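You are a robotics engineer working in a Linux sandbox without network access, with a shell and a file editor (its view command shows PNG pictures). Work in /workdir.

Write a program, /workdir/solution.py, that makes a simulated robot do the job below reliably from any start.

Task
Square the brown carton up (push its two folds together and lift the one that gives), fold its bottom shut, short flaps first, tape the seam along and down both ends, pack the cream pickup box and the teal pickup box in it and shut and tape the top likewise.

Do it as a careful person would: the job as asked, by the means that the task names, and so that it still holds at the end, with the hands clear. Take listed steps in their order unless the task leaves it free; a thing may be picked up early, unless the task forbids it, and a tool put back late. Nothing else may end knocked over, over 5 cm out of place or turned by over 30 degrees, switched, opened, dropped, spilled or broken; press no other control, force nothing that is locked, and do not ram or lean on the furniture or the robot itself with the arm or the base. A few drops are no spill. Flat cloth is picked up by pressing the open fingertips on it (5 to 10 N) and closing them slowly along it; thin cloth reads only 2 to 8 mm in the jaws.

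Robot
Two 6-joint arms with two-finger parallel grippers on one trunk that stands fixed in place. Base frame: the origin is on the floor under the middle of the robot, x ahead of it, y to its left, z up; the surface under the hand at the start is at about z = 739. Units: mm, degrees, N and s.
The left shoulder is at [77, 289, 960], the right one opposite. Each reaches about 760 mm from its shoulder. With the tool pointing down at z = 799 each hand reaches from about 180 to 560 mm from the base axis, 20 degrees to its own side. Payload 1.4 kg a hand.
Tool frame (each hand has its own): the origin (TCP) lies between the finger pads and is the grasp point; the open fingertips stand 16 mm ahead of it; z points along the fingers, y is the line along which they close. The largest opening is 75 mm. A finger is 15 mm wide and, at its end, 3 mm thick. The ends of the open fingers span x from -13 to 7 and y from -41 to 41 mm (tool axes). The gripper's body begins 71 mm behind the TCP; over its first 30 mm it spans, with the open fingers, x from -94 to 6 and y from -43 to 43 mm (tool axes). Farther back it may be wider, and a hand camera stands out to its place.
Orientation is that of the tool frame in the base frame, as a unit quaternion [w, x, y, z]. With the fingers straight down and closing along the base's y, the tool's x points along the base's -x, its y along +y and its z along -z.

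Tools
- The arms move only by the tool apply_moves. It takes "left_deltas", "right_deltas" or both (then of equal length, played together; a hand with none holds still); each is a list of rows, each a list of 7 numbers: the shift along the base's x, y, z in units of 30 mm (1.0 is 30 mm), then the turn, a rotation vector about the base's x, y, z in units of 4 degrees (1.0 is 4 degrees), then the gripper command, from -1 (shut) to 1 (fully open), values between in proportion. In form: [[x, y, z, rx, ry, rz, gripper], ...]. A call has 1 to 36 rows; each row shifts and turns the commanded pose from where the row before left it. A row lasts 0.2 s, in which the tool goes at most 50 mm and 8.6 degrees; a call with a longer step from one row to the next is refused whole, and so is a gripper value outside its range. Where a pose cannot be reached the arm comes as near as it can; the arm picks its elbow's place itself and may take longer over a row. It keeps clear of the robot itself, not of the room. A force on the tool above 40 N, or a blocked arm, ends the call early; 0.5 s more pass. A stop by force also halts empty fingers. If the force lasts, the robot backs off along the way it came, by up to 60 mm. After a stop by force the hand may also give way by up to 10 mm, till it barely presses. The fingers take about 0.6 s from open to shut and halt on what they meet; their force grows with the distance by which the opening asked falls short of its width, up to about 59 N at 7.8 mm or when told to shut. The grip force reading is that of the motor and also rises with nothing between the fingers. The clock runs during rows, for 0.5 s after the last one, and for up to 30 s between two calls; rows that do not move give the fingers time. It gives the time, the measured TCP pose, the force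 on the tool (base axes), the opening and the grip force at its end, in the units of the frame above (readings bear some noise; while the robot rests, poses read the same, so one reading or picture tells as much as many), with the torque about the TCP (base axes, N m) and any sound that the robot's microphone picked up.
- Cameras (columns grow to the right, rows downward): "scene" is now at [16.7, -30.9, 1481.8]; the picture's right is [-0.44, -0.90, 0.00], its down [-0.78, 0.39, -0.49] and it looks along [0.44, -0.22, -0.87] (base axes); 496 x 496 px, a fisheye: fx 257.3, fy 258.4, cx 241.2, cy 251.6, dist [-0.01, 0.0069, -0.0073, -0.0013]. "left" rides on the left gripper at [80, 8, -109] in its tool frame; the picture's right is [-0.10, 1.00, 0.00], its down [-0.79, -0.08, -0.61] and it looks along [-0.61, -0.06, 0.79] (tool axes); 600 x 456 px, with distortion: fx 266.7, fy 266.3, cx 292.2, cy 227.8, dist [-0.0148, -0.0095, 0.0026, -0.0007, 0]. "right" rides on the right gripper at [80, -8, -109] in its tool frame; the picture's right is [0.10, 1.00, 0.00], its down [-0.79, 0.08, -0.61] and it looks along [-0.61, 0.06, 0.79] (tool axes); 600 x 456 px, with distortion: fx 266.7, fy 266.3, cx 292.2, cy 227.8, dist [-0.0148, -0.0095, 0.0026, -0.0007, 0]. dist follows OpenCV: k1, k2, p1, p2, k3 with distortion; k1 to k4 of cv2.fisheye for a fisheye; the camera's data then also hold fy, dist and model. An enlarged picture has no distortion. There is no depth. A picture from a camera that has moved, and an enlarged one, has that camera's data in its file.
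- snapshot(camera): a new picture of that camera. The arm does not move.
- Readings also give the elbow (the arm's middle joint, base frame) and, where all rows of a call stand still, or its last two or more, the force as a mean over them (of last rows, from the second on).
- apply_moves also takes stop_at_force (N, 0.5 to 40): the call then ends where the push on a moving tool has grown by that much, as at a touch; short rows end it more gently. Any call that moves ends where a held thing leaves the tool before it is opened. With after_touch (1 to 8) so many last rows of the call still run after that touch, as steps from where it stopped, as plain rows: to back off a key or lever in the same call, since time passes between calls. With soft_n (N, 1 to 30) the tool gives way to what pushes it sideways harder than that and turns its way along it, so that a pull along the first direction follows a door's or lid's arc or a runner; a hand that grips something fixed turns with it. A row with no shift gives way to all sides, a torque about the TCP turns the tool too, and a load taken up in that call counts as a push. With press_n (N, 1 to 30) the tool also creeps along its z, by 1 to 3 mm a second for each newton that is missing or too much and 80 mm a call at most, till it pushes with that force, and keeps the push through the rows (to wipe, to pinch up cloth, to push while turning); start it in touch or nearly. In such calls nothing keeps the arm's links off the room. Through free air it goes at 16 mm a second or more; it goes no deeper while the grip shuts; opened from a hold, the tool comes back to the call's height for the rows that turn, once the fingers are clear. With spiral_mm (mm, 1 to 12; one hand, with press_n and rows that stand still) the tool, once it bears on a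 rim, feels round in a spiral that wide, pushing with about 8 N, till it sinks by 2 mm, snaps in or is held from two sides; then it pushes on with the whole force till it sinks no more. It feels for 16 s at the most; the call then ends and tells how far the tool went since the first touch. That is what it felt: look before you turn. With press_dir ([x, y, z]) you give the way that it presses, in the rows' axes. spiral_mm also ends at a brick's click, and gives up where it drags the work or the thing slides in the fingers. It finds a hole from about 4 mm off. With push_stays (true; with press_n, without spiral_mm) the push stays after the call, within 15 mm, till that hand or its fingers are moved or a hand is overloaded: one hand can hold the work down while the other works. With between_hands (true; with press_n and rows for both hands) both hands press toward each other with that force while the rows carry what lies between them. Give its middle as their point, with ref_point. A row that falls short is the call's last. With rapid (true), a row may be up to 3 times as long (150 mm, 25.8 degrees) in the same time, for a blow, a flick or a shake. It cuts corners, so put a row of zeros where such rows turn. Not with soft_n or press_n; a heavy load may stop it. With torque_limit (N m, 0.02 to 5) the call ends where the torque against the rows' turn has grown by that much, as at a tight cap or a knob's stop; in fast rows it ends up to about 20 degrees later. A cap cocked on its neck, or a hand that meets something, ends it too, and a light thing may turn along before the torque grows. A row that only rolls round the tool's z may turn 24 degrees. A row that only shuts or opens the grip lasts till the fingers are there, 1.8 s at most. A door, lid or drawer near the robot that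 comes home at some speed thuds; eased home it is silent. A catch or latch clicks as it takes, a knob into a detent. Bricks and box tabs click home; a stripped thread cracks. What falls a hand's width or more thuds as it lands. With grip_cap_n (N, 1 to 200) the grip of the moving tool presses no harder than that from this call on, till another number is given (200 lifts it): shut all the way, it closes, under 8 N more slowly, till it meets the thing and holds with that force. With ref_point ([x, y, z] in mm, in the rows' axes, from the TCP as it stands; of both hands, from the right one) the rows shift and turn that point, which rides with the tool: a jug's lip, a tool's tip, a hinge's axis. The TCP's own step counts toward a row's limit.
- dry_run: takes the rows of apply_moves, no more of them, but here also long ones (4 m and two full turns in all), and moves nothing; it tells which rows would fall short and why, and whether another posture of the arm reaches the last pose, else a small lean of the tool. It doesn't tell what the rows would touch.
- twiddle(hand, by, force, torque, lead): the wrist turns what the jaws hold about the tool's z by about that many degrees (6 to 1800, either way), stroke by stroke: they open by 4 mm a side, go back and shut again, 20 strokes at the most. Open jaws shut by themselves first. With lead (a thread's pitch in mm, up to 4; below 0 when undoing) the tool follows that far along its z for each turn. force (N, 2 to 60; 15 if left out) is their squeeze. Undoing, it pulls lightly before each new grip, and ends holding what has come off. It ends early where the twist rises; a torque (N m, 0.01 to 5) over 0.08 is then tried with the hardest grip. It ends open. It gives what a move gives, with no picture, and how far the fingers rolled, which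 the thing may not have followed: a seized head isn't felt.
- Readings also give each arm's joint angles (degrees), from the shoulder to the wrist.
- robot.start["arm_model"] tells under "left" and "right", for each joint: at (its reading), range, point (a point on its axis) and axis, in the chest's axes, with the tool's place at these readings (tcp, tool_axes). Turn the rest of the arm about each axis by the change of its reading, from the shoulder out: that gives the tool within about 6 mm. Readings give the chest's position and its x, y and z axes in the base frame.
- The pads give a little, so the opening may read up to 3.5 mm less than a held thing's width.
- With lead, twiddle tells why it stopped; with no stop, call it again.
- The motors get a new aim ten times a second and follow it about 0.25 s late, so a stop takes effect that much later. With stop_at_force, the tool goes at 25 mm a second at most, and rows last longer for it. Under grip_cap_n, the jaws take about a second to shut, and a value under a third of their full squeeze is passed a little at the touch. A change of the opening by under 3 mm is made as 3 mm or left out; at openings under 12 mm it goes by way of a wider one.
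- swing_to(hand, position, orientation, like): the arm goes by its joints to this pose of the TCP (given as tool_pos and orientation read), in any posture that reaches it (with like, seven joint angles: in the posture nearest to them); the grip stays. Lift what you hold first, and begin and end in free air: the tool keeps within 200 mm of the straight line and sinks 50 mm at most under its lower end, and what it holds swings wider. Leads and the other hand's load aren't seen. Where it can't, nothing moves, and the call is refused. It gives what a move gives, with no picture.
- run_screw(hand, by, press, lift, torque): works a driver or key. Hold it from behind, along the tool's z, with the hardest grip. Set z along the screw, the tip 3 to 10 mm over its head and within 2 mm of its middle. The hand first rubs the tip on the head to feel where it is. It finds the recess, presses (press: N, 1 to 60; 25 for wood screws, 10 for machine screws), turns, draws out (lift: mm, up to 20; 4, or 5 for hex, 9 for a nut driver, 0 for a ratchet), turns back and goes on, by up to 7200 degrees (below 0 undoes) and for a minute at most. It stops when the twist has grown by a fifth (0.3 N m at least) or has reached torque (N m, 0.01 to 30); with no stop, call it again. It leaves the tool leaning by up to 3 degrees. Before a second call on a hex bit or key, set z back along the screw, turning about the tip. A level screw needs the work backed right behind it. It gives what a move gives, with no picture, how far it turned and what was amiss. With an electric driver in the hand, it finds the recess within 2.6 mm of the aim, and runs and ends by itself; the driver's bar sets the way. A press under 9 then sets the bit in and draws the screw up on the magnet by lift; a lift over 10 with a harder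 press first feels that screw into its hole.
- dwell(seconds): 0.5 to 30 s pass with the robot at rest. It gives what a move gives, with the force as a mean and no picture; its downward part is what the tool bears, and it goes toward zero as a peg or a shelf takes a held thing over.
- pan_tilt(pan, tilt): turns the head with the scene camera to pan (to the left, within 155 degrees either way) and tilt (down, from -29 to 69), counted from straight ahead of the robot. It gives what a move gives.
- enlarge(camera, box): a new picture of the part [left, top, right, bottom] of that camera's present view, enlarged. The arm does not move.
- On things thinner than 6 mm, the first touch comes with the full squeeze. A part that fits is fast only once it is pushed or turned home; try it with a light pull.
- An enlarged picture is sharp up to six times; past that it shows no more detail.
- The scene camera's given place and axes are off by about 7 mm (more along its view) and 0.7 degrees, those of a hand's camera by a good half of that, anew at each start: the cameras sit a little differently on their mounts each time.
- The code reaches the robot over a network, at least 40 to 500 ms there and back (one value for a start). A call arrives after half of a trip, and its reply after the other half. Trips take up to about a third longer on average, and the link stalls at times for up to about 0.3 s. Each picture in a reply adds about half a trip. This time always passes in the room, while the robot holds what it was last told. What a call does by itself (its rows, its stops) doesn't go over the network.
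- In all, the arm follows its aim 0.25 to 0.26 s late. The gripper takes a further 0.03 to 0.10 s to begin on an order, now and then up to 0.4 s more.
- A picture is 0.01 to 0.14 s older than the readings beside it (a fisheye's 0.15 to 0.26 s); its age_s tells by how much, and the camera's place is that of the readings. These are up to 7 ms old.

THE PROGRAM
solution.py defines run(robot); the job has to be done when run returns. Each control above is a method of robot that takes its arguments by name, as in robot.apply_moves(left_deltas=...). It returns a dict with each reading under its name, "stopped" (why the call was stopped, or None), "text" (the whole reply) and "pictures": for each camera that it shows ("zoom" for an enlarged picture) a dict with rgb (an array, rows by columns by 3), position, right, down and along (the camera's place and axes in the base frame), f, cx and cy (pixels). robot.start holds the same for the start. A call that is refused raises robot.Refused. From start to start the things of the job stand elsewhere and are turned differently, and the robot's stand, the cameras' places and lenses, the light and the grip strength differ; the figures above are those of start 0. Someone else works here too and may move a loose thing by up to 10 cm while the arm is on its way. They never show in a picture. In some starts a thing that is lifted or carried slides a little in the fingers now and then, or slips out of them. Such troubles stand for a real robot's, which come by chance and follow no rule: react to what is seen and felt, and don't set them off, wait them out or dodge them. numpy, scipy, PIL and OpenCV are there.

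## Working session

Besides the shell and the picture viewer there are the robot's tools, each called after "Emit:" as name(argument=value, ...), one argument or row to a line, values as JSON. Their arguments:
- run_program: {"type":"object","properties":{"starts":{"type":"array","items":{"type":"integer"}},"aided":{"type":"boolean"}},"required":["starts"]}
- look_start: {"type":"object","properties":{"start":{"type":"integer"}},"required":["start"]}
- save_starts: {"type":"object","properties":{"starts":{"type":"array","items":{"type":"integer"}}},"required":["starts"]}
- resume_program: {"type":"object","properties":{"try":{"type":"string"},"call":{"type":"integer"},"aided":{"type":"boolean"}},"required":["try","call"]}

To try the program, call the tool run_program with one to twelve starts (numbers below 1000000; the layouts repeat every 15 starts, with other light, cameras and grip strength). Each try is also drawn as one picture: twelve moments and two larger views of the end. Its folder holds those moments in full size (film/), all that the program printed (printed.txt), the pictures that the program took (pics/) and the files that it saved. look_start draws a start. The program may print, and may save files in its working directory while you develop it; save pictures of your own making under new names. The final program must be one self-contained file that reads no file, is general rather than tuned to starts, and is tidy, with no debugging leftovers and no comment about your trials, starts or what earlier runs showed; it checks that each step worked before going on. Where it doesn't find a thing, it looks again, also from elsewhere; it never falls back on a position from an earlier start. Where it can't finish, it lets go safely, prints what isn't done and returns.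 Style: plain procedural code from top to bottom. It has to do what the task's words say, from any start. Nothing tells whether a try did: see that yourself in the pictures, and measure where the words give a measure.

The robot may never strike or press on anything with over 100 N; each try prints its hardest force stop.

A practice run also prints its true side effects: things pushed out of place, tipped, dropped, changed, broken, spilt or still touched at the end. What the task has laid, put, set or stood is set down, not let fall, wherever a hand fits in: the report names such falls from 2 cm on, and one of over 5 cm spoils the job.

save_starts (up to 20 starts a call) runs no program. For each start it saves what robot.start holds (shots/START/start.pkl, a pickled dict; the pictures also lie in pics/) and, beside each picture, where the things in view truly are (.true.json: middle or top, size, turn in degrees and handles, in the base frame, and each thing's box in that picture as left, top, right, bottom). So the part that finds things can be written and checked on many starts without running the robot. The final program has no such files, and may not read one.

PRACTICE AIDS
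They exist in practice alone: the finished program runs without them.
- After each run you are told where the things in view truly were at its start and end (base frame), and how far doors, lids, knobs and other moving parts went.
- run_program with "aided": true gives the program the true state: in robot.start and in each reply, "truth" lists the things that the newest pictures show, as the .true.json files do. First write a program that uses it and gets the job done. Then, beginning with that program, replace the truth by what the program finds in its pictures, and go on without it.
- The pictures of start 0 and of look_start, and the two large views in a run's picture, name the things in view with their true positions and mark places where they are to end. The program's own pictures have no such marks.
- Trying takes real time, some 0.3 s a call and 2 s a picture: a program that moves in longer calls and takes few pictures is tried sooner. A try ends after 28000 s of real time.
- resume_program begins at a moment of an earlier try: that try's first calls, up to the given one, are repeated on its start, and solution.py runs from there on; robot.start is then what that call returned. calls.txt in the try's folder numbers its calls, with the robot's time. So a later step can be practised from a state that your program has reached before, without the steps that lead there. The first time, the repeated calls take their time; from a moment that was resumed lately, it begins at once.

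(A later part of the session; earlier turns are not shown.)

Emit:
run_program(
  starts=[25,26,27,28,29,36,38,34],
  aided=true,
)

```text
start 25: the program ran to its end; ended at 917 s after 482 calls; force stops 0; side effects: none; picture: runs/096_start25/film.png
truly, at the start (base frame, mm): cream pickup box middle [462.0, -88.0, 752.0], turned -40.0 degrees; brown carton inside top [431.0, 255.0, 808.0], turned -109.0 degrees; teal pickup box middle [635.0, -79.0, 752.0], turned -175.0 degrees; brown carton back bottom flap middle [346.0, 136.0, 745.0], turned to 0.0 degrees (shut 90.0, open 0.0); brown carton front bottom flap middle [392.0, 268.0, 736.0], turned to 0.0 degrees (shut 90.0, open 0.0); brown carton left bottom flap middle [405.0, 295.0, 742.0], turned to 0.0 degrees (shut 90.0, open 0.0); red jack plug middle [593.0, -466.0, 776.0], turned -88.0 degrees; yellow jack plug middle [590.0, -406.0, 776.0], turned -88.0 degrees; brown carton back wall middle [423.0, 109.0, 745.0], turned to 178.0 degrees (shut 90.0, open 0.0); brown carton left wall middle [478.0, 270.0, 742.0], turned to 2.0 degrees (shut 90.0, open 0.0); green jack plug middle [588.0, -346.0, 776.0], turned -88.0 degrees; brown carton back top flap middle [500.0, 83.0, 745.0], turned to 0.0 degrees (shut 90.0, open 0.0); brown carton left top flap middle [552.0, 245.0, 742.0], turned to 0.0 degrees (shut 90.0, open 0.0); brown carton front top flap middle [545.0, 215.0, 736.0], turned to 0.0 degrees (shut 90.0, open 0.0); brown carton right top flap middle [487.0, 56.0, 739.0], turned to -0.0 degrees (shut 90.0, open 0.0)
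truly, at the end (base frame, mm): brown carton middle [424.0, 1.0, 782.0], turned -147.0 degrees; cream pickup box middle [425.0, 43.0, 758.0], turned 31.0 degrees; green jack plug middle [588.0, -346.0, 776.0], turned -88.0 degrees; brown carton back top flap middle [369.0, 94.0, 827.0], turned to 90.4 degrees (shut 90.0, open 0.0); yellow jack plug middle [590.0, -406.0, 776.0], turned -88.0 degrees; brown carton left top flap middle [442.0, 99.0, 824.0], turned to 90.0 degrees (shut 90.0, open 0.0); brown carton back wall middle [350.0, 124.0, 782.0], turned to 88.4 degrees (shut 90.0, open 0.0); red jack plug middle [593.0, -466.0, 776.0], turned -88.0 degrees; brown carton left wall middle [472.0, 118.0, 782.0], turned to 91.6 degrees (shut 90.0, open 0.0); red tape gun middle [499.0, 568.0, 763.0], turned -1.0 degrees; brown carton front top flap middle [405.0, 31.0, 828.0], turned to 89.2 degrees (shut 90.0, open 0.0); brown carton right top flap middle [332.0, 25.0, 821.0], turned to 93.5 degrees (shut 90.0, open 0.0); brown carton right wall middle [302.0, 7.0, 782.0], turned to 91.6 degrees (shut 90.0, open 0.0)
truly, parts that move: brown carton back bottom flap turns from 90 (shut) to 0 (open) degrees: 0 at the start, -1.2 to 90.5 on the way, 90 at the end; brown carton front bottom flap turns from 90 (shut) to 0 (open) degrees: 0 at the start, 0 to 90.6 on the way, 90 at the end; brown carton left bottom flap turns from 90 (shut) to 0 (open) degrees: 0 at the start, 0 to 168.4 on the way, 89.7 at the end; brown carton back wall turns from 90 (shut) to 0 (open) degrees: 178 at the start, 45 to 178 on the way, 88.4 at the end; brown carton left wall turns from 90 (shut) to 0 (open) degrees: 2 at the start, 2 to 135 on the way, 91.6 at the end; brown carton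 back top flap turns from 90 (shut) to 0 (open) degrees: 0 at the start, 0 to 90.4 on the way, 90.4 at the end; brown carton left top flap turns from 90 (shut) to 0 (open) degrees: 0 at the start, -2.1 to 129.7 on the way, 90 at the end; brown carton front top flap turns from 90 (shut) to 0 (open) degrees: 0 at the start, -1.4 to 90.4 on the way, 89.2 at the end
['The carton is packed, and its bottom and top are shut and taped.']

start 26: the program ran to its end; ended at 252 s after 146 calls; force stops 0; side effects: none; picture: runs/096_start26/film.png
truly, at the start (base frame, mm): cream pickup box middle [391.0, -1.0, 760.0], turned -2.0 degrees; brown carton inside top [371.0, 292.0, 817.0], turned -88.0 degrees; teal pickup box middle [495.0, -67.0, 760.0], turned -79.0 degrees; brown carton left bottom flap middle [332.0, 321.0, 752.0], turned to 0.0 degrees (shut 90.0, open 0.0); brown carton front bottom flap middle [329.0, 290.0, 745.0], turned to 0.0 degrees (shut 90.0, open 0.0); brown carton back bottom flap middle [333.0, 151.0, 754.0], turned to 0.0 degrees (shut 90.0, open 0.0); brown carton left wall middle [409.0, 323.0, 752.0], turned to 2.0 degrees (shut 90.0, open 0.0); brown carton right bottom flap middle [338.0, 121.0, 748.0], turned to -0.0 degrees (shut 90.0, open 0.0); brown carton back wall middle [414.0, 153.0, 754.0], turned to 178.0 degrees (shut 90.0, open 0.0); brown carton left top flap middle [487.0, 325.0, 752.0], turned to 0.0 degrees (shut 90.0, open 0.0); brown carton front top flap middle [492.0, 295.0, 745.0], turned to 0.0 degrees (shut 90.0, open 0.0); yellow jack plug middle [567.0, -383.0, 785.0], turned -88.0 degrees; green jack plug middle [565.0, -323.0, 785.0], turned -88.0 degrees; brown carton back top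 flap middle [495.0, 155.0, 754.0], turned to 0.0 degrees (shut 90.0, open 0.0); red jack plug middle [568.0, -443.0, 785.0], turned -88.0 degrees; brown carton right top flap middle [492.0, 125.0, 748.0], turned to -0.0 degrees (shut 90.0, open 0.0)
truly, at the end (base frame, mm): brown carton middle [424.0, 44.0, 745.0], turned -89.0 degrees; cream pickup box middle [369.0, -278.0, 760.0], turned -32.0 degrees; brown carton inside top [384.0, 44.0, 817.0], turned -89.0 degrees; teal pickup box middle [574.0, -221.0, 760.0], turned -117.0 degrees; yellow jack plug middle [567.0, -383.0, 785.0], turned -88.0 degrees; red tape gun middle [411.0, 539.0, 772.0], turned -23.0 degrees; green jack plug middle [565.0, -323.0, 785.0], turned -88.0 degrees; red jack plug middle [568.0, -443.0, 785.0], turned -88.0 degrees; brown carton right bottom flap middle [348.0, -126.0, 748.0], turned to 0.0 degrees (shut 90.0, open 0.0); brown carton right wall middle [426.0, -126.0, 748.0], turned to 2.0 degrees (shut 90.0, open 0.0); brown carton back bottom flap middle [344.0, -96.0, 754.0], turned to 0.0 degrees (shut 90.0, open 0.0); brown carton back wall middle [426.0, -95.0, 754.0], turned to 178.0 degrees (shut 90.0, open 0.0); brown carton right top flap middle [503.0, -125.0, 748.0], turned to 0.0 degrees (shut 90.0, open 0.0); brown carton left bottom flap middle [346.0, 74.0, 752.0], turned to 0.0 degrees (shut 90.0, open 0.0); brown carton left wall middle [424.0, 75.0, 752.0], turned to 2.0 degrees (shut 90.0, open 0.0); brown carton back top flap middle [507.0, -95.0, 754.0], turned to -0.0 degrees (shut 90.0, open 0.0)
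truly, parts that move: brown carton left bottom flap turns from 90 (shut) to 0 (open) degrees: 0 at the start, 0 to 0 on the way, 0 at the end; brown carton front bottom flap turns from 90 (shut) to 0 (open) degrees: 0 at the start, 0 to 0 on the way, 0 at the end; brown carton back bottom flap turns from 90 (shut) to 0 (open) degrees: 0 at the start, 0 to 0 on the way, 0 at the end; brown carton left wall turns from 90 (shut) to 0 (open) degrees: 2 at the start, 2 to 2 on the way, 2 at the end; brown carton right bottom flap turns from 90 (shut) to 0 (open) degrees: -0 at the start, -0 to -0 on the way, 0 at the end; brown carton back wall turns from 90 (shut) to 0 (open) degrees: 178 at the start, 178 to 178 on the way, 178 at the end; brown carton left top flap turns from 90 (shut) to 0 (open) degrees: 0 at the start, 0 to 0 on the way, 0 at the end; brown carton front top flap turns from 90 (shut) to 0 (open) degrees: 0 at the start, 0 to 0 on the way, 0 at the end
['Stopped, because the cream box was lost from sight. Not done: squaring the carton; shutting and taping its bottom; packing the boxes; shutting and taping its top; putting the tape gun back.']

start 27: the program ran to its end; ended at 269 s after 141 calls; force stops 0; side effects: none; picture: runs/096_start27/film.png
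truly, at the start (base frame, mm): brown carton middle [443.0, 45.0, 736.0], turned -7.0 degrees; cream pickup box middle [455.0, -342.0, 752.0], turned -180.0 degrees; brown carton inside top [438.0, 5.0, 808.0], turned -7.0 degrees; teal pickup box middle [573.0, -234.0, 752.0], turned 100.0 degrees; red tape gun middle [519.0, 301.0, 764.0], turned -1.0 degrees; red jack plug middle [588.0, -618.0, 777.0], turned -92.0 degrees; yellow jack plug middle [590.0, -558.0, 777.0], turned -92.0 degrees; green jack plug middle [592.0, -498.0, 777.0], turned -92.0 degrees; brown carton left top flap middle [423.0, 125.0, 743.0], turned to 0.0 degrees (shut 90.0, open 0.0); brown carton front top flap middle [453.0, 125.0, 736.0], turned to 0.0 degrees (shut 90.0, open 0.0)
truly, at the end (base frame, mm): cream pickup box middle [455.0, -342.0, 752.0], turned -180.0 degrees; brown carton inside top [379.0, 37.0, 808.0], turned 5.0 degrees; teal pickup box middle [571.0, -242.0, 752.0], turned -110.0 degrees; red tape gun middle [569.0, 385.0, 764.0], turned 74.0 degrees; brown carton front top flap middle [370.0, 157.0, 736.0], turned to 0.0 degrees (shut 90.0, open 0.0); brown carton left top flap middle [340.0, 151.0, 743.0], turned to 0.3 degrees (shut 90.0, open 0.0); green jack plug middle [592.0, -498.0, 777.0], turned -92.0 degrees; brown carton back top flap middle [509.0, 169.0, 745.0], turned to 0.5 degrees (shut 90.0, open 0.0); yellow jack plug middle [590.0, -558.0, 777.0], turned -92.0 degrees; brown carton left wall middle [346.0, 74.0, 743.0], turned to 2.0 degrees (shut 90.0, open 0.0); red jack plug middle [588.0, -618.0, 777.0], turned -92.0 degrees; brown carton back wall middle [516.0, 88.0, 745.0], turned to 178.0 degrees (shut 90.0, open 0.0)
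truly, parts that move: brown carton left top flap turns from 90 (shut) to 0 (open) degrees: 0 at the start, 0 to 0.4 on the way, 0.3 at the end; brown carton front top flap turns from 90 (shut) to 0 (open) degrees: 0 at the start, 0 to 0 on the way, 0 at the end; brown carton left wall turns from 90 (shut) to 0 (open) degrees: 2 at the start, 2 to 2 on the way, 2 at the end; brown carton back top flap turns from 90 (shut) to 0 (open) degrees: 0 at the start, 0 to 0.5 on the way, 0.5 at the end; brown carton left bottom flap turns from 90 (shut) to 0 (open) degrees: 0 at the start, 0 to 0 on the way, 0 at the end; brown carton front bottom flap turns from 90 (shut) to 0 (open) degrees: 0 at the start, 0 to 0 on the way, 0 at the end; brown carton back bottom flap turns from 90 (shut) to 0 (open) degrees: 0 at the start, 0 to 0.9 on the way, 0.5 at the end; brown carton back wall turns from 90 (shut) to 0 (open) degrees: 178 at the start, 178 to 178 on the way, 178 at the end
['Stopped, because the carton was lost from sight. Not done: squaring the carton; shutting and taping its bottom; packing the boxes; shutting and taping its top; putting the tape gun back.']

start 28: the program ran to its end; ended at 1039 s after 477 calls; force stops 0; side effects: none; picture: runs/096_start28/film.png
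truly, at the start (base frame, mm): cream pickup box middle [262.0, -176.0, 751.0], turned 126.0 degrees; brown carton inside top [417.0, 132.0, 807.0], turned -88.0 degrees; teal pickup box middle [430.0, -233.0, 751.0], turned -36.0 degrees; brown carton left bottom flap middle [379.0, 161.0, 741.0], turned to 0.0 degrees (shut 90.0, open 0.0); brown carton front bottom flap middle [376.0, 131.0, 735.0], turned to 0.0 degrees (shut 90.0, open 0.0); yellow jack plug middle [519.0, -517.0, 775.0], turned -88.0 degrees; red jack plug middle [520.0, -577.0, 775.0], turned -88.0 degrees; green jack plug middle [517.0, -457.0, 775.0], turned -88.0 degrees; brown carton left wall middle [456.0, 163.0, 741.0], turned to 2.0 degrees (shut 90.0, open 0.0); brown carton back bottom flap middle [380.0, -9.0, 744.0], turned to 0.0 degrees (shut 90.0, open 0.0); brown carton right bottom flap middle [384.0, -39.0, 737.0], turned to -0.0 degrees (shut 90.0, open 0.0); brown carton back wall middle [461.0, -7.0, 744.0], turned to 178.0 degrees (shut 90.0, open 0.0); brown carton left top flap middle [534.0, 165.0, 741.0], turned to 0.0 degrees (shut 90.0, open 0.0); brown carton front top flap middle [538.0, 135.0, 735.0], turned to 0.0 degrees (shut 90.0, open 0.0); brown carton right wall middle [462.0, -37.0, 737.0], turned to 2.0 degrees (shut 90.0, open 0.0); red tape gun middle [407.0, 404.0, 762.0], turned -18.0 degrees
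truly, at the end (base frame, mm): brown carton middle [429.0, 0.0, 781.0], turned -149.0 degrees; red tape gun middle [405.0, 406.0, 762.0], turned -17.0 degrees; green jack plug middle [517.0, -457.0, 775.0], turned -88.0 degrees; yellow jack plug middle [519.0, -517.0, 775.0], turned -88.0 degrees; brown carton back top flap middle [376.0, 94.0, 826.0], turned to 90.4 degrees (shut 90.0, open 0.0); brown carton left top flap middle [449.0, 97.0, 822.0], turned to 90.0 degrees (shut 90.0, open 0.0); brown carton back wall middle [357.0, 125.0, 781.0], turned to 88.8 degrees (shut 90.0, open 0.0); red jack plug middle [520.0, -577.0, 775.0], turned -88.0 degrees; brown carton left wall middle [480.0, 115.0, 781.0], turned to 91.2 degrees (shut 90.0, open 0.0); brown carton front top flap middle [410.0, 31.0, 826.0], turned to 89.9 degrees (shut 90.0, open 0.0); brown carton right top flap middle [337.0, 28.0, 819.0], turned to 94.9 degrees (shut 90.0, open 0.0); brown carton back bottom flap middle [376.0, 94.0, 735.0], turned to 90.0 degrees (shut 90.0, open 0.0); brown carton right wall middle [306.0, 10.0, 781.0], turned to 91.2 degrees (shut 90.0, open 0.0); brown carton right bottom flap middle [337.0, 28.0, 739.0], turned to 89.7 degrees (shut 90.0, open 0.0)
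truly, parts that move: brown carton left bottom flap turns from 90 (shut) to 0 (open) degrees: 0 at the start, 0 to 168.6 on the way, 89.7 at the end; brown carton front bottom flap turns from 90 (shut) to 0 (open) degrees: 0 at the start, 0 to 90.7 on the way, 90 at the end; brown carton left wall turns from 90 (shut) to 0 (open) degrees: 2 at the start, 2 to 135 on the way, 91.2 at the end; brown carton back bottom flap turns from 90 (shut) to 0 (open) degrees: 0 at the start, -1.4 to 90.5 on the way, 90 at the end; brown carton right bottom flap turns from 90 (shut) to 0 (open) degrees: -0 at the start, -0 to 169.2 on the way, 89.7 at the end; brown carton back wall turns from 90 (shut) to 0 (open) degrees: 178 at the start, 45 to 178 on the way, 88.8 at the end; brown carton left top flap turns from 90 (shut) to 0 (open) degrees: 0 at the start, -1.9 to 128.3 on the way, 90 at the end; brown carton front top flap turns from 90 (shut) to 0 (open) degrees: 0 at the start, -2.3 to 90.4 on the way, 89.9 at the end
['The carton is packed, and its bottom and top are shut and taped.']

start 29: the program ran to its end; ended at 891 s after 405 calls; force stops 0; side effects: none; picture: runs/096_start29/film.png
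truly, at the start (base frame, mm): cream pickup box middle [401.0, -122.0, 747.0], turned 26.0 degrees; brown carton inside top [316.0, 193.0, 804.0], turned -104.0 degrees; teal pickup box middle [493.0, -18.0, 747.0], turned 155.0 degrees; brown carton left bottom flap middle [287.0, 232.0, 738.0], turned to 0.0 degrees (shut 90.0, open 0.0); brown carton left wall middle [362.0, 213.0, 738.0], turned to 2.0 degrees (shut 90.0, open 0.0); brown carton front bottom flap middle [276.0, 204.0, 732.0], turned to 0.0 degrees (shut 90.0, open 0.0); red jack plug middle [517.0, -498.0, 772.0], turned -92.0 degrees; yellow jack plug middle [519.0, -438.0, 772.0], turned -92.0 degrees; green jack plug middle [521.0, -378.0, 772.0], turned -92.0 degrees; brown carton left top flap middle [437.0, 193.0, 738.0], turned to 0.0 degrees (shut 90.0, open 0.0); brown carton front top flap middle [433.0, 163.0, 732.0], turned to 0.0 degrees (shut 90.0, open 0.0); brown carton back bottom flap middle [241.0, 68.0, 741.0], turned to 0.0 degrees (shut 90.0, open 0.0); brown carton back wall middle [320.0, 48.0, 741.0], turned to 178.0 degrees (shut 90.0, open 0.0); brown carton back top flap middle [399.0, 28.0, 741.0], turned to 0.0 degrees (shut 90.0, open 0.0); brown carton right top flap middle [387.0, -1.0, 734.0], turned to -0.0 degrees (shut 90.0, open 0.0); red tape gun middle [469.0, 512.0, 759.0], turned -22.0 degrees
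truly, at the end (base frame, mm): brown carton middle [378.0, 87.0, 847.0], turned -157.0 degrees; cream pickup box middle [489.0, -273.0, 747.0], turned 27.0 degrees; brown carton inside top [405.0, 21.0, 886.0], turned -157.0 degrees; teal pickup box middle [381.0, -282.0, 747.0], turned 155.0 degrees; red tape gun middle [409.0, 282.0, 758.0], turned -74.0 degrees; green jack plug middle [521.0, -378.0, 772.0], turned -92.0 degrees; yellow jack plug middle [519.0, -438.0, 772.0], turned -92.0 degrees; red jack plug middle [517.0, -498.0, 772.0], turned -92.0 degrees; brown carton front bottom flap middle [389.0, 60.0, 914.0], turned to 53.2 degrees (shut 90.0, open 0.0); brown carton left bottom flap middle [464.0, 46.0, 886.0], turned to 93.3 degrees (shut 90.0, open 0.0); brown carton back bottom flap middle [418.0, -21.0, 914.0], turned to 53.0 degrees (shut 90.0, open 0.0); brown carton back wall middle [429.0, -47.0, 847.0], turned to 91.8 degrees (shut 90.0, open 0.0); brown carton left wall middle [497.0, 59.0, 847.0], turned to 88.2 degrees (shut 90.0, open 0.0); brown carton front top flap middle [378.0, 86.0, 765.0], turned to 1.0 degrees (shut 90.0, open 0.0); brown carton right bottom flap middle [342.0, -7.0, 886.0], turned to 93.9 degrees (shut 90.0, open 0.0); brown carton right wall middle [309.0, -20.0, 847.0], turned to 88.2 degrees (shut 90.0, open 0.0)
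truly, parts that move: brown carton left bottom flap turns from 90 (shut) to 0 (open) degrees: 0 at the start, 0 to 168.2 on the way, 93.3 at the end; brown carton left wall turns from 90 (shut) to 0 (open) degrees: 2 at the start, 2 to 135 on the way, 88.2 at the end; brown carton front bottom flap turns from 90 (shut) to 0 (open) degrees: 0 at the start, -0.6 to 90.5 on the way, 53.2 at the end; brown carton left top flap turns from 90 (shut) to 0 (open) degrees: 0 at the start, 0 to 0 on the way, 0 at the end; brown carton front top flap turns from 90 (shut) to 0 (open) degrees: 0 at the start, -1.5 to 2.1 on the way, 1 at the end; brown carton back bottom flap turns from 90 (shut) to 0 (open) degrees: 0 at the start, -1.2 to 90.5 on the way, 53 at the end; brown carton back wall turns from 90 (shut) to 0 (open) degrees: 178 at the start, 45 to 178 on the way, 91.8 at the end; brown carton back top flap turns from 90 (shut) to 0 (open) degrees: 0 at the start, 0 to 8.2 on the way, 1 at the end
['Stopped, because the gun was lost from sight. Not done: shutting and taping its bottom; packing the boxes; shutting and taping its top; putting the tape gun back.']

start 36: the program ran to its end; ended at 980 s after 472 calls; force stops 0; side effects: none; picture: runs/096_start36/film.png
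truly, at the start (base frame, mm): cream pickup box middle [389.0, -229.0, 766.0], turned -162.0 degrees; brown carton inside top [372.0, 163.0, 822.0], turned -76.0 degrees; teal pickup box middle [500.0, -225.0, 766.0], turned 55.0 degrees; brown carton left bottom flap middle [328.0, 184.0, 756.0], turned to 0.0 degrees (shut 90.0, open 0.0); brown carton front bottom flap middle [331.0, 153.0, 750.0], turned to 0.0 degrees (shut 90.0, open 0.0); brown carton left wall middle [403.0, 202.0, 756.0], turned to 2.0 degrees (shut 90.0, open 0.0); brown carton back bottom flap middle [364.0, 17.0, 759.0], turned to 0.0 degrees (shut 90.0, open 0.0); brown carton back wall middle [443.0, 37.0, 759.0], turned to 178.0 degrees (shut 90.0, open 0.0); brown carton right bottom flap middle [375.0, -11.0, 753.0], turned to -0.0 degrees (shut 90.0, open 0.0); brown carton left top flap middle [478.0, 220.0, 756.0], turned to 0.0 degrees (shut 90.0, open 0.0); brown carton right wall middle [450.0, 7.0, 753.0], turned to 2.0 degrees (shut 90.0, open 0.0); brown carton front top flap middle [489.0, 192.0, 750.0], turned to 0.0 degrees (shut 90.0, open 0.0); brown carton back top flap middle [522.0, 56.0, 759.0], turned to 0.0 degrees (shut 90.0, open 0.0); brown carton right top flap middle [525.0, 26.0, 753.0], turned to -0.0 degrees (shut 90.0, open 0.0); red jack plug middle [561.0, -473.0, 790.0], turned -88.0 degrees; yellow jack plug middle [558.0, -413.0, 790.0], turned -88.0 degrees
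truly, at the end (base frame, mm): brown carton middle [423.0, 2.0, 796.0], turned -150.0 degrees; red tape gun middle [402.0, 517.0, 777.0], turned -7.0 degrees; green jack plug middle [556.0, -353.0, 790.0], turned -88.0 degrees; yellow jack plug middle [558.0, -413.0, 790.0], turned -88.0 degrees; red jack plug middle [561.0, -473.0, 790.0], turned -88.0 degrees; brown carton back top flap middle [370.0, 96.0, 841.0], turned to 90.4 degrees (shut 90.0, open 0.0); brown carton back wall middle [352.0, 127.0, 796.0], turned to 89.3 degrees (shut 90.0, open 0.0); brown carton left top flap middle [444.0, 98.0, 838.0], turned to 90.0 degrees (shut 90.0, open 0.0); brown carton left wall middle [475.0, 116.0, 796.0], turned to 90.7 degrees (shut 90.0, open 0.0); brown carton front top flap middle [405.0, 33.0, 841.0], turned to 89.9 degrees (shut 90.0, open 0.0); brown carton back bottom flap middle [370.0, 96.0, 750.0], turned to 90.0 degrees (shut 90.0, open 0.0); brown carton right top flap middle [330.0, 31.0, 835.0], turned to 93.9 degrees (shut 90.0, open 0.0); brown carton right wall middle [299.0, 13.0, 796.0], turned to 90.7 degrees (shut 90.0, open 0.0); brown carton right bottom flap middle [330.0, 31.0, 754.0], turned to 89.7 degrees (shut 90.0, open 0.0); carton leaflet middle [758.0, 216.0, 881.0], turned -88.0 degrees
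truly, parts that move: brown carton left bottom flap turns from 90 (shut) to 0 (open) degrees: 0 at the start, 0 to 168.4 on the way, 89.7 at the end; brown carton front bottom flap turns from 90 (shut) to 0 (open) degrees: 0 at the start, 0 to 90.7 on the way, 90 at the end; brown carton left wall turns from 90 (shut) to 0 (open) degrees: 2 at the start, 2 to 135 on the way, 90.7 at the end; brown carton back bottom flap turns from 90 (shut) to 0 (open) degrees: 0 at the start, -1.3 to 90.4 on the way, 90 at the end; brown carton back wall turns from 90 (shut) to 0 (open) degrees: 178 at the start, 45 to 178 on the way, 89.3 at the end; brown carton right bottom flap turns from 90 (shut) to 0 (open) degrees: -0 at the start, -0 to 168.6 on the way, 89.7 at the end; brown carton left top flap turns from 90 (shut) to 0 (open) degrees: 0 at the start, -1.6 to 130.8 on the way, 90 at the end; brown carton right wall turns from 90 (shut) to 0 (open) degrees: 2 at the start, 2 to 135 on the way, 90.7 at the end
['The carton is packed, and its bottom and top are shut and taped.']

start 38: the program ran to its end; ended at 205 s after 121 calls; force stops 0; side effects: bridge box on the floor; bridge box was dropped, not set down; picture: runs/096_start38/film.png
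truly, at the start (base frame, mm): brown carton middle [405.0, 64.0, 741.0], turned -67.0 degrees; cream pickup box middle [472.0, -240.0, 757.0], turned -120.0 degrees; brown carton inside top [369.0, 48.0, 813.0], turned -67.0 degrees; teal pickup box middle [336.0, -205.0, 757.0], turned -79.0 degrees; brown carton left bottom flap middle [322.0, 60.0, 747.0], turned to 0.0 degrees (shut 90.0, open 0.0); brown carton left wall middle [393.0, 91.0, 747.0], turned to 2.0 degrees (shut 90.0, open 0.0); brown carton front bottom flap middle [331.0, 31.0, 741.0], turned to 0.0 degrees (shut 90.0, open 0.0); brown carton back bottom flap middle [386.0, -97.0, 750.0], turned to 0.0 degrees (shut 90.0, open 0.0); brown carton left top flap middle [464.0, 122.0, 747.0], turned to 0.0 degrees (shut 90.0, open 0.0); brown carton back wall middle [461.0, -65.0, 750.0], turned to 178.0 degrees (shut 90.0, open 0.0); brown carton front top flap middle [480.0, 96.0, 741.0], turned to 0.0 degrees (shut 90.0, open 0.0); brown carton back top flap middle [535.0, -32.0, 750.0], turned to 0.0 degrees (shut 90.0, open 0.0); red tape gun middle [522.0, 296.0, 768.0], turned -10.0 degrees; green jack plug middle [594.0, -518.0, 781.0], turned -92.0 degrees
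truly, at the end (base frame, mm): brown carton middle [405.0, 64.0, 741.0], turned -67.0 degrees; cream pickup box middle [469.0, -289.0, 757.0], turned -120.0 degrees; brown carton inside top [369.0, 48.0, 813.0], turned -67.0 degrees; teal pickup box middle [341.0, -330.0, 25.0], turned 18.0 degrees; red tape gun middle [573.0, 306.0, 768.0], turned -60.0 degrees; green jack plug middle [594.0, -518.0, 781.0], turned -92.0 degrees; brown carton right bottom flap middle [402.0, -123.0, 743.0], turned to -0.0 degrees (shut 90.0, open 0.0); brown carton left top flap middle [464.0, 122.0, 747.0], turned to 0.0 degrees (shut 90.0, open 0.0); yellow jack plug middle [592.0, -578.0, 781.0], turned -92.0 degrees; brown carton back bottom flap middle [386.0, -97.0, 750.0], turned to 0.0 degrees (shut 90.0, open 0.0); brown carton left wall middle [393.0, 91.0, 747.0], turned to 2.0 degrees (shut 90.0, open 0.0); brown carton front top flap middle [480.0, 96.0, 741.0], turned to 0.0 degrees (shut 90.0, open 0.0); brown carton right wall middle [473.0, -92.0, 743.0], turned to 2.0 degrees (shut 90.0, open 0.0); brown carton left bottom flap middle [322.0, 60.0, 747.0], turned to 0.0 degrees (shut 90.0, open 0.0); brown carton back wall middle [461.0, -65.0, 750.0], turned to 178.0 degrees (shut 90.0, open 0.0); red jack plug middle [590.0, -638.0, 781.0], turned -92.0 degrees
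truly, parts that move: brown carton left bottom flap turns from 90 (shut) to 0 (open) degrees: 0 at the start, 0 to 0 on the way, 0 at the end; brown carton left wall turns from 90 (shut) to 0 (open) degrees: 2 at the start, 2 to 2 on the way, 2 at the end; brown carton front bottom flap turns from 90 (shut) to 0 (open) degrees: 0 at the start, 0 to 0 on the way, 0 at the end; brown carton back bottom flap turns from 90 (shut) to 0 (open) degrees: 0 at the start, 0 to 0 on the way, 0 at the end; brown carton left top flap turns from 90 (shut) to 0 (open) degrees: 0 at the start, 0 to 0 on the way, 0 at the end; brown carton back wall turns from 90 (shut) to 0 (open) degrees: 178 at the start, 178 to 178 on the way, 178 at the end; brown carton front top flap turns from 90 (shut) to 0 (open) degrees: 0 at the start, 0 to 0 on the way, 0 at the end; brown carton back top flap turns from 90 (shut) to 0 (open) degrees: 0 at the start, 0 to 0 on the way, 0 at the end
['Stopped, because the teal box was lost from sight. Not done: squaring the carton; shutting and taping its bottom; packing the boxes; shutting and taping its top; putting the tape gun back.']

start 34: the program ran to its end; ended at 1566 s after 705 calls; force stops 1, the hardest at 40 N; side effects: none; picture: runs/096_start34/film.png
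truly, at the start (base frame, mm): cream pickup box middle [456.0, -176.0, 761.0], turned 129.0 degrees; brown carton inside top [366.0, 184.0, 817.0], turned -88.0 degrees; teal pickup box middle [598.0, -245.0, 761.0], turned 77.0 degrees; brown carton front bottom flap middle [324.0, 183.0, 746.0], turned to 0.0 degrees (shut 90.0, open 0.0); brown carton left bottom flap middle [327.0, 213.0, 752.0], turned to 0.0 degrees (shut 90.0, open 0.0); brown carton back bottom flap middle [328.0, 43.0, 754.0], turned to 0.0 degrees (shut 90.0, open 0.0); brown carton left wall middle [404.0, 216.0, 752.0], turned to 2.0 degrees (shut 90.0, open 0.0); brown carton back wall middle [410.0, 46.0, 754.0], turned to 178.0 degrees (shut 90.0, open 0.0); brown carton right bottom flap middle [333.0, 13.0, 748.0], turned to -0.0 degrees (shut 90.0, open 0.0); brown carton right wall middle [411.0, 16.0, 748.0], turned to 2.0 degrees (shut 90.0, open 0.0); brown carton left top flap middle [482.0, 218.0, 752.0], turned to 0.0 degrees (shut 90.0, open 0.0); brown carton front top flap middle [487.0, 188.0, 746.0], turned to 0.0 degrees (shut 90.0, open 0.0); brown carton back top flap middle [491.0, 48.0, 754.0], turned to 0.0 degrees (shut 90.0, open 0.0); brown carton right top flap middle [488.0, 18.0, 748.0], turned to -0.0 degrees (shut 90.0, open 0.0); green jack plug middle [592.0, -472.0, 786.0], turned -91.0 degrees; yellow jack plug middle [591.0, -532.0, 786.0], turned -91.0 degrees
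truly, at the end (base frame, mm): brown carton middle [377.0, 62.0, 791.0], turned -138.0 degrees; cream pickup box middle [349.0, 75.0, 768.0], turned -138.0 degrees; brown carton inside top [329.0, 116.0, 752.0], turned -138.0 degrees; teal pickup box middle [338.0, 144.0, 768.0], turned 32.0 degrees; brown carton back top flap middle [283.0, 170.0, 873.0], turned to 0.3 degrees (shut 90.0, open 0.0); brown carton left top flap middle [380.0, 161.0, 843.0], turned to 74.5 degrees (shut 90.0, open 0.0); brown carton left wall middle [406.0, 184.0, 792.0], turned to 90.2 degrees (shut 90.0, open 0.0); brown carton back wall middle [282.0, 170.0, 792.0], turned to 89.8 degrees (shut 90.0, open 0.0); red tape gun middle [554.0, 372.0, 773.0], turned -52.0 degrees; brown carton front top flap middle [377.0, 63.0, 873.0], turned to 1.4 degrees (shut 90.0, open 0.0); green jack plug middle [592.0, -472.0, 786.0], turned -91.0 degrees; brown carton left bottom flap middle [379.0, 161.0, 750.0], turned to 89.6 degrees (shut 90.0, open 0.0); brown carton right top flap middle [280.0, 71.0, 842.0], turned to 76.3 degrees (shut 90.0, open 0.0); brown carton back bottom flap middle [306.0, 144.0, 746.0], turned to 89.8 degrees (shut 90.0, open 0.0); yellow jack plug middle [591.0, -532.0, 786.0], turned -91.0 degrees; brown carton front bottom flap middle [353.0, 89.0, 746.0], turned to 89.8 degrees (shut 90.0, open 0.0)
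truly, parts that move: brown carton front bottom flap turns from 90 (shut) to 0 (open) degrees: 0 at the start, 0 to 90.6 on the way, 89.8 at the end; brown carton left bottom flap turns from 90 (shut) to 0 (open) degrees: 0 at the start, 0 to 168.7 on the way, 89.6 at the end; brown carton back bottom flap turns from 90 (shut) to 0 (open) degrees: 0 at the start, -1.6 to 90.2 on the way, 89.8 at the end; brown carton left wall turns from 90 (shut) to 0 (open) degrees: 2 at the start, 2 to 135 on the way, 90.2 at the end; brown carton back wall turns from 90 (shut) to 0 (open) degrees: 178 at the start, 45 to 178 on the way, 89.8 at the end; brown carton right bottom flap turns from 90 (shut) to 0 (open) degrees: -0 at the start, -0 to 168.8 on the way, 89.7 at the end; brown carton right wall turns from 90 (shut) to 0 (open) degrees: 2 at the start, 2 to 92.6 on the way, 90.2 at the end; brown carton left top flap turns from 90 (shut) to 0 (open) degrees: 0 at the start, -1.9 to 130.6 on the way, 74.5 at the end
['Stopped, because the long flaps would not stay folded. Not done: shutting and taping its top; putting the tape gun back.']
```

```bash
cd /workdir/dev; python3 dg.py 096
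```

```text
096_start25 mv:gun@40 mv:cream@108 mv:teal@136 slide@183 part@210 ob@246 up@289 SHORT@316 c@342 long@362 hold@402 r r r r rr rr rr r r S T29 T23 c@522 c@542 c@563 in:cream@586 in:teal@628 SHORT@664 c@690 long@712 trap@712 hold@775 r Sr r r r rr rr r r r rSr S T24 T19 mv:gun@895
096_start26 mv:gun@44 mv:teal@105 mv:cream@141 slide@174 slide@199 Stopped, because the cream box was lost from sight. Not done: squaring 
   !!! back_out t250 cream box was lost from sight |
096_start27 mv:gun@48 mv:teal@129 slide@161 ~ slide@200 ~ ~ ~ ~ Stopped, because the carton was lost from sight. Not done: squaring th 
   !!! back_out t267 carton was lost from sight |
096_start28 mv:gun@56 mv:teal@123 mv:cream@152 slide@182 part@209 ob@252 up@303 SHORT@332 c@360 long@384 hold@429 r r r r rrr rr rr r r S T37 T18 c@566 c@592 c@616 in:cream@642 in:teal@691 SHORT@736 c@772 long@796 trap@796 hold@870 r Sr r r r r rr rr rr r rSr rS T35 T12 mv:gun@1013
096_start29 mv:gun@45 mv:cream@108 mv:teal@137 slide@174 part@201 ob@240 up@286 SHORT@313 c@340 long@362 hold@404 <thud> 
   !! t443 stopped in row 10 (left hand): held thing left tool  | 
   !!! back_out t443 an arm stopped in row 10 (left hand): held thing left th | T[0,-1,0,0,-3,-3,-4,-21,-13,-4,-19,-6,-6,-4,-3,-3] swing_gun@450 swing_gun@498 swing_gun@514 swing_gun@529 swing_gun@544 mv:gun@559 
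   !!! back_out t564 gun is out of reach | swing_gun@582 swing_gun@596 mv:gun@610 c@643 hold@659 
   !!! reach (-23, 'left', 0, ([ -1., 67., 21., 88., 15., 105.])) [('g', 1947), ('take_gun', 1602)] | 
   !! t693 stopped in row 10 (left hand): held thing left tool  | 
   !!! back_out t693 an arm stopped in row 10 (left hand): held thing left th | T[0,0,0,4,-2,-3,-5,-14,-12,-9,-17,-6,-4,-6,-4,-3] swing_gun@704 swing_gun@744 swing_gun@758 swing_gun@771 swing_gun@811 Stopped, because the gun was lost from sight. Not done: shutting and t 
   !!! back_out t889 gun was lost from sight |
096_start34 mv:gun@58 mv:teal@129 mv:cream@162 slide@194 part@223 ob@268 up@320 SHORT@351 c@380 long@404 hold@451 
   !! t483 stopped in row 1 (left hand): force on tool passed its limit at 40 N  | 
   !!! back_out t483 an arm stopped in row 1 (left hand): force on tool p | T[0,0,0,2,-1,0,-1,-40,-10,-9,-10,-3,-2,-2,-2,-1] c@496 hold@523 r r r r rr rr rr r r S T33 T14 c@656 c@681 c@705 in:cream@732 in:teal@781 
   !!! back_out t801 carton has moved | 
   !! t813 right hand : row 2 joint 4 at its end ; short by 15 mm and 5 degrees) | 
   !!! not seen inside | c@839 in:teal@860 SHORT@903 c@932 long@956 trap@956 c@1038 long@1063 trap@1063 
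   !!! back_out t1096 fingertips have slid off a long flap | c@1109 long@1132 trap@1132 
   !!! back_out t1165 fingertips have slid off a long flap | c@1177 long@1201 trap@1201 
   !!! back_out t1234 fingertips have slid off a long flap | c@1246 long@1270 trap@1270 
   !!! back_out t1303 fingertips have slid off a long flap | c@1315 long@1339 trap@1339 
   !!! back_out t1372 fingertips have slid off a long flap | c@1384 long@1408 trap@1408 c@1488 long@1513 trap@1513 
   !!! back_out t1546 fingertips have slid off a long flap | Stopped, because the long flaps would not stay folded. Not done: shutt 
   !!! back_out t1558 long flaps would not stay folded |
096_start36 mv:gun@50 mv:cream@114 mv:teal@142 slide@170 part@199 ob@241 up@290 SHORT@318 c@346 long@368 hold@412 r r r r rr rr rr r r S T33 T35 c@544 c@567 c@590 in:cream@616 in:teal@659 SHORT@699 c@726 long@750 trap@750 hold@821 r Sr r r r r rr rr rr r rSr S T29 T30 mv:gun@954
096_start38 mv:gun@44 mv:cream@111 mv:teal@137 
   !!! reach (-60, 'right', 1, ([ 13.,  5., 141.,  34.,  0., -178.])) [('g', 1947), ('carry', 1001)] | 
   !! t157 right hand : row 16 joint 6 at its end ; short by 3 mm and 7 degrees) | 
   !!! reach (-37, 'right', 0, ([ 1.,  6., 145., 28.,  0., 155.])) [('carry', 1002), ('let_go', 952)] | 
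   !! t160 right hand : row 8 joint 6 at its end ; short by 4 mm and 8 degrees) | 
   !!! reach (-37, 'right', 0, ([ -4.,  7., 148., 25.,  1., 155.])) [('carry', 1002), ('let_go', 953)] | 
   !! t162 right hand : row 9 joint 6 at its end ; short by 3 mm and 7 degrees) | 
   !!! reach (-38, 'right', 0, ([ -6.,  8., 150., 22.,  0., 156.])) [('carry', 1002), ('let_go', 955)] | 
   !! t164 right hand : row 9 joint 6 at its end ; short by 4 mm and 8 degrees) | 
   !! t167 right hand : row 9 joint 6 at its end ; short by 3 mm and 7 degrees) | <thud> 
   !! t169 right hand : row 9 joint 6 at its end ; short by 4 mm and 7 degrees) | 
   !! t172 right hand : row 9 joint 6 at its end ; short by 3 mm and 7 degrees) | 
   !! t174 right hand : row 9 joint 6 at its end ; short by 3 mm and 7 degrees) | 
   !! t176 right hand : row 9 joint 6 at its end ; short by 4 mm and 7 degrees) | 
   !!! reach (-37, 'right', 0, ([-11., -3., 151., 31.,  2., 155.])) [('carry', 1002), ('let_go', 956)] | ~ Stopped, because the teal box was lost from sight. Not done: squaring  
   !!! back_out t203 teal box was lost from sight |
```

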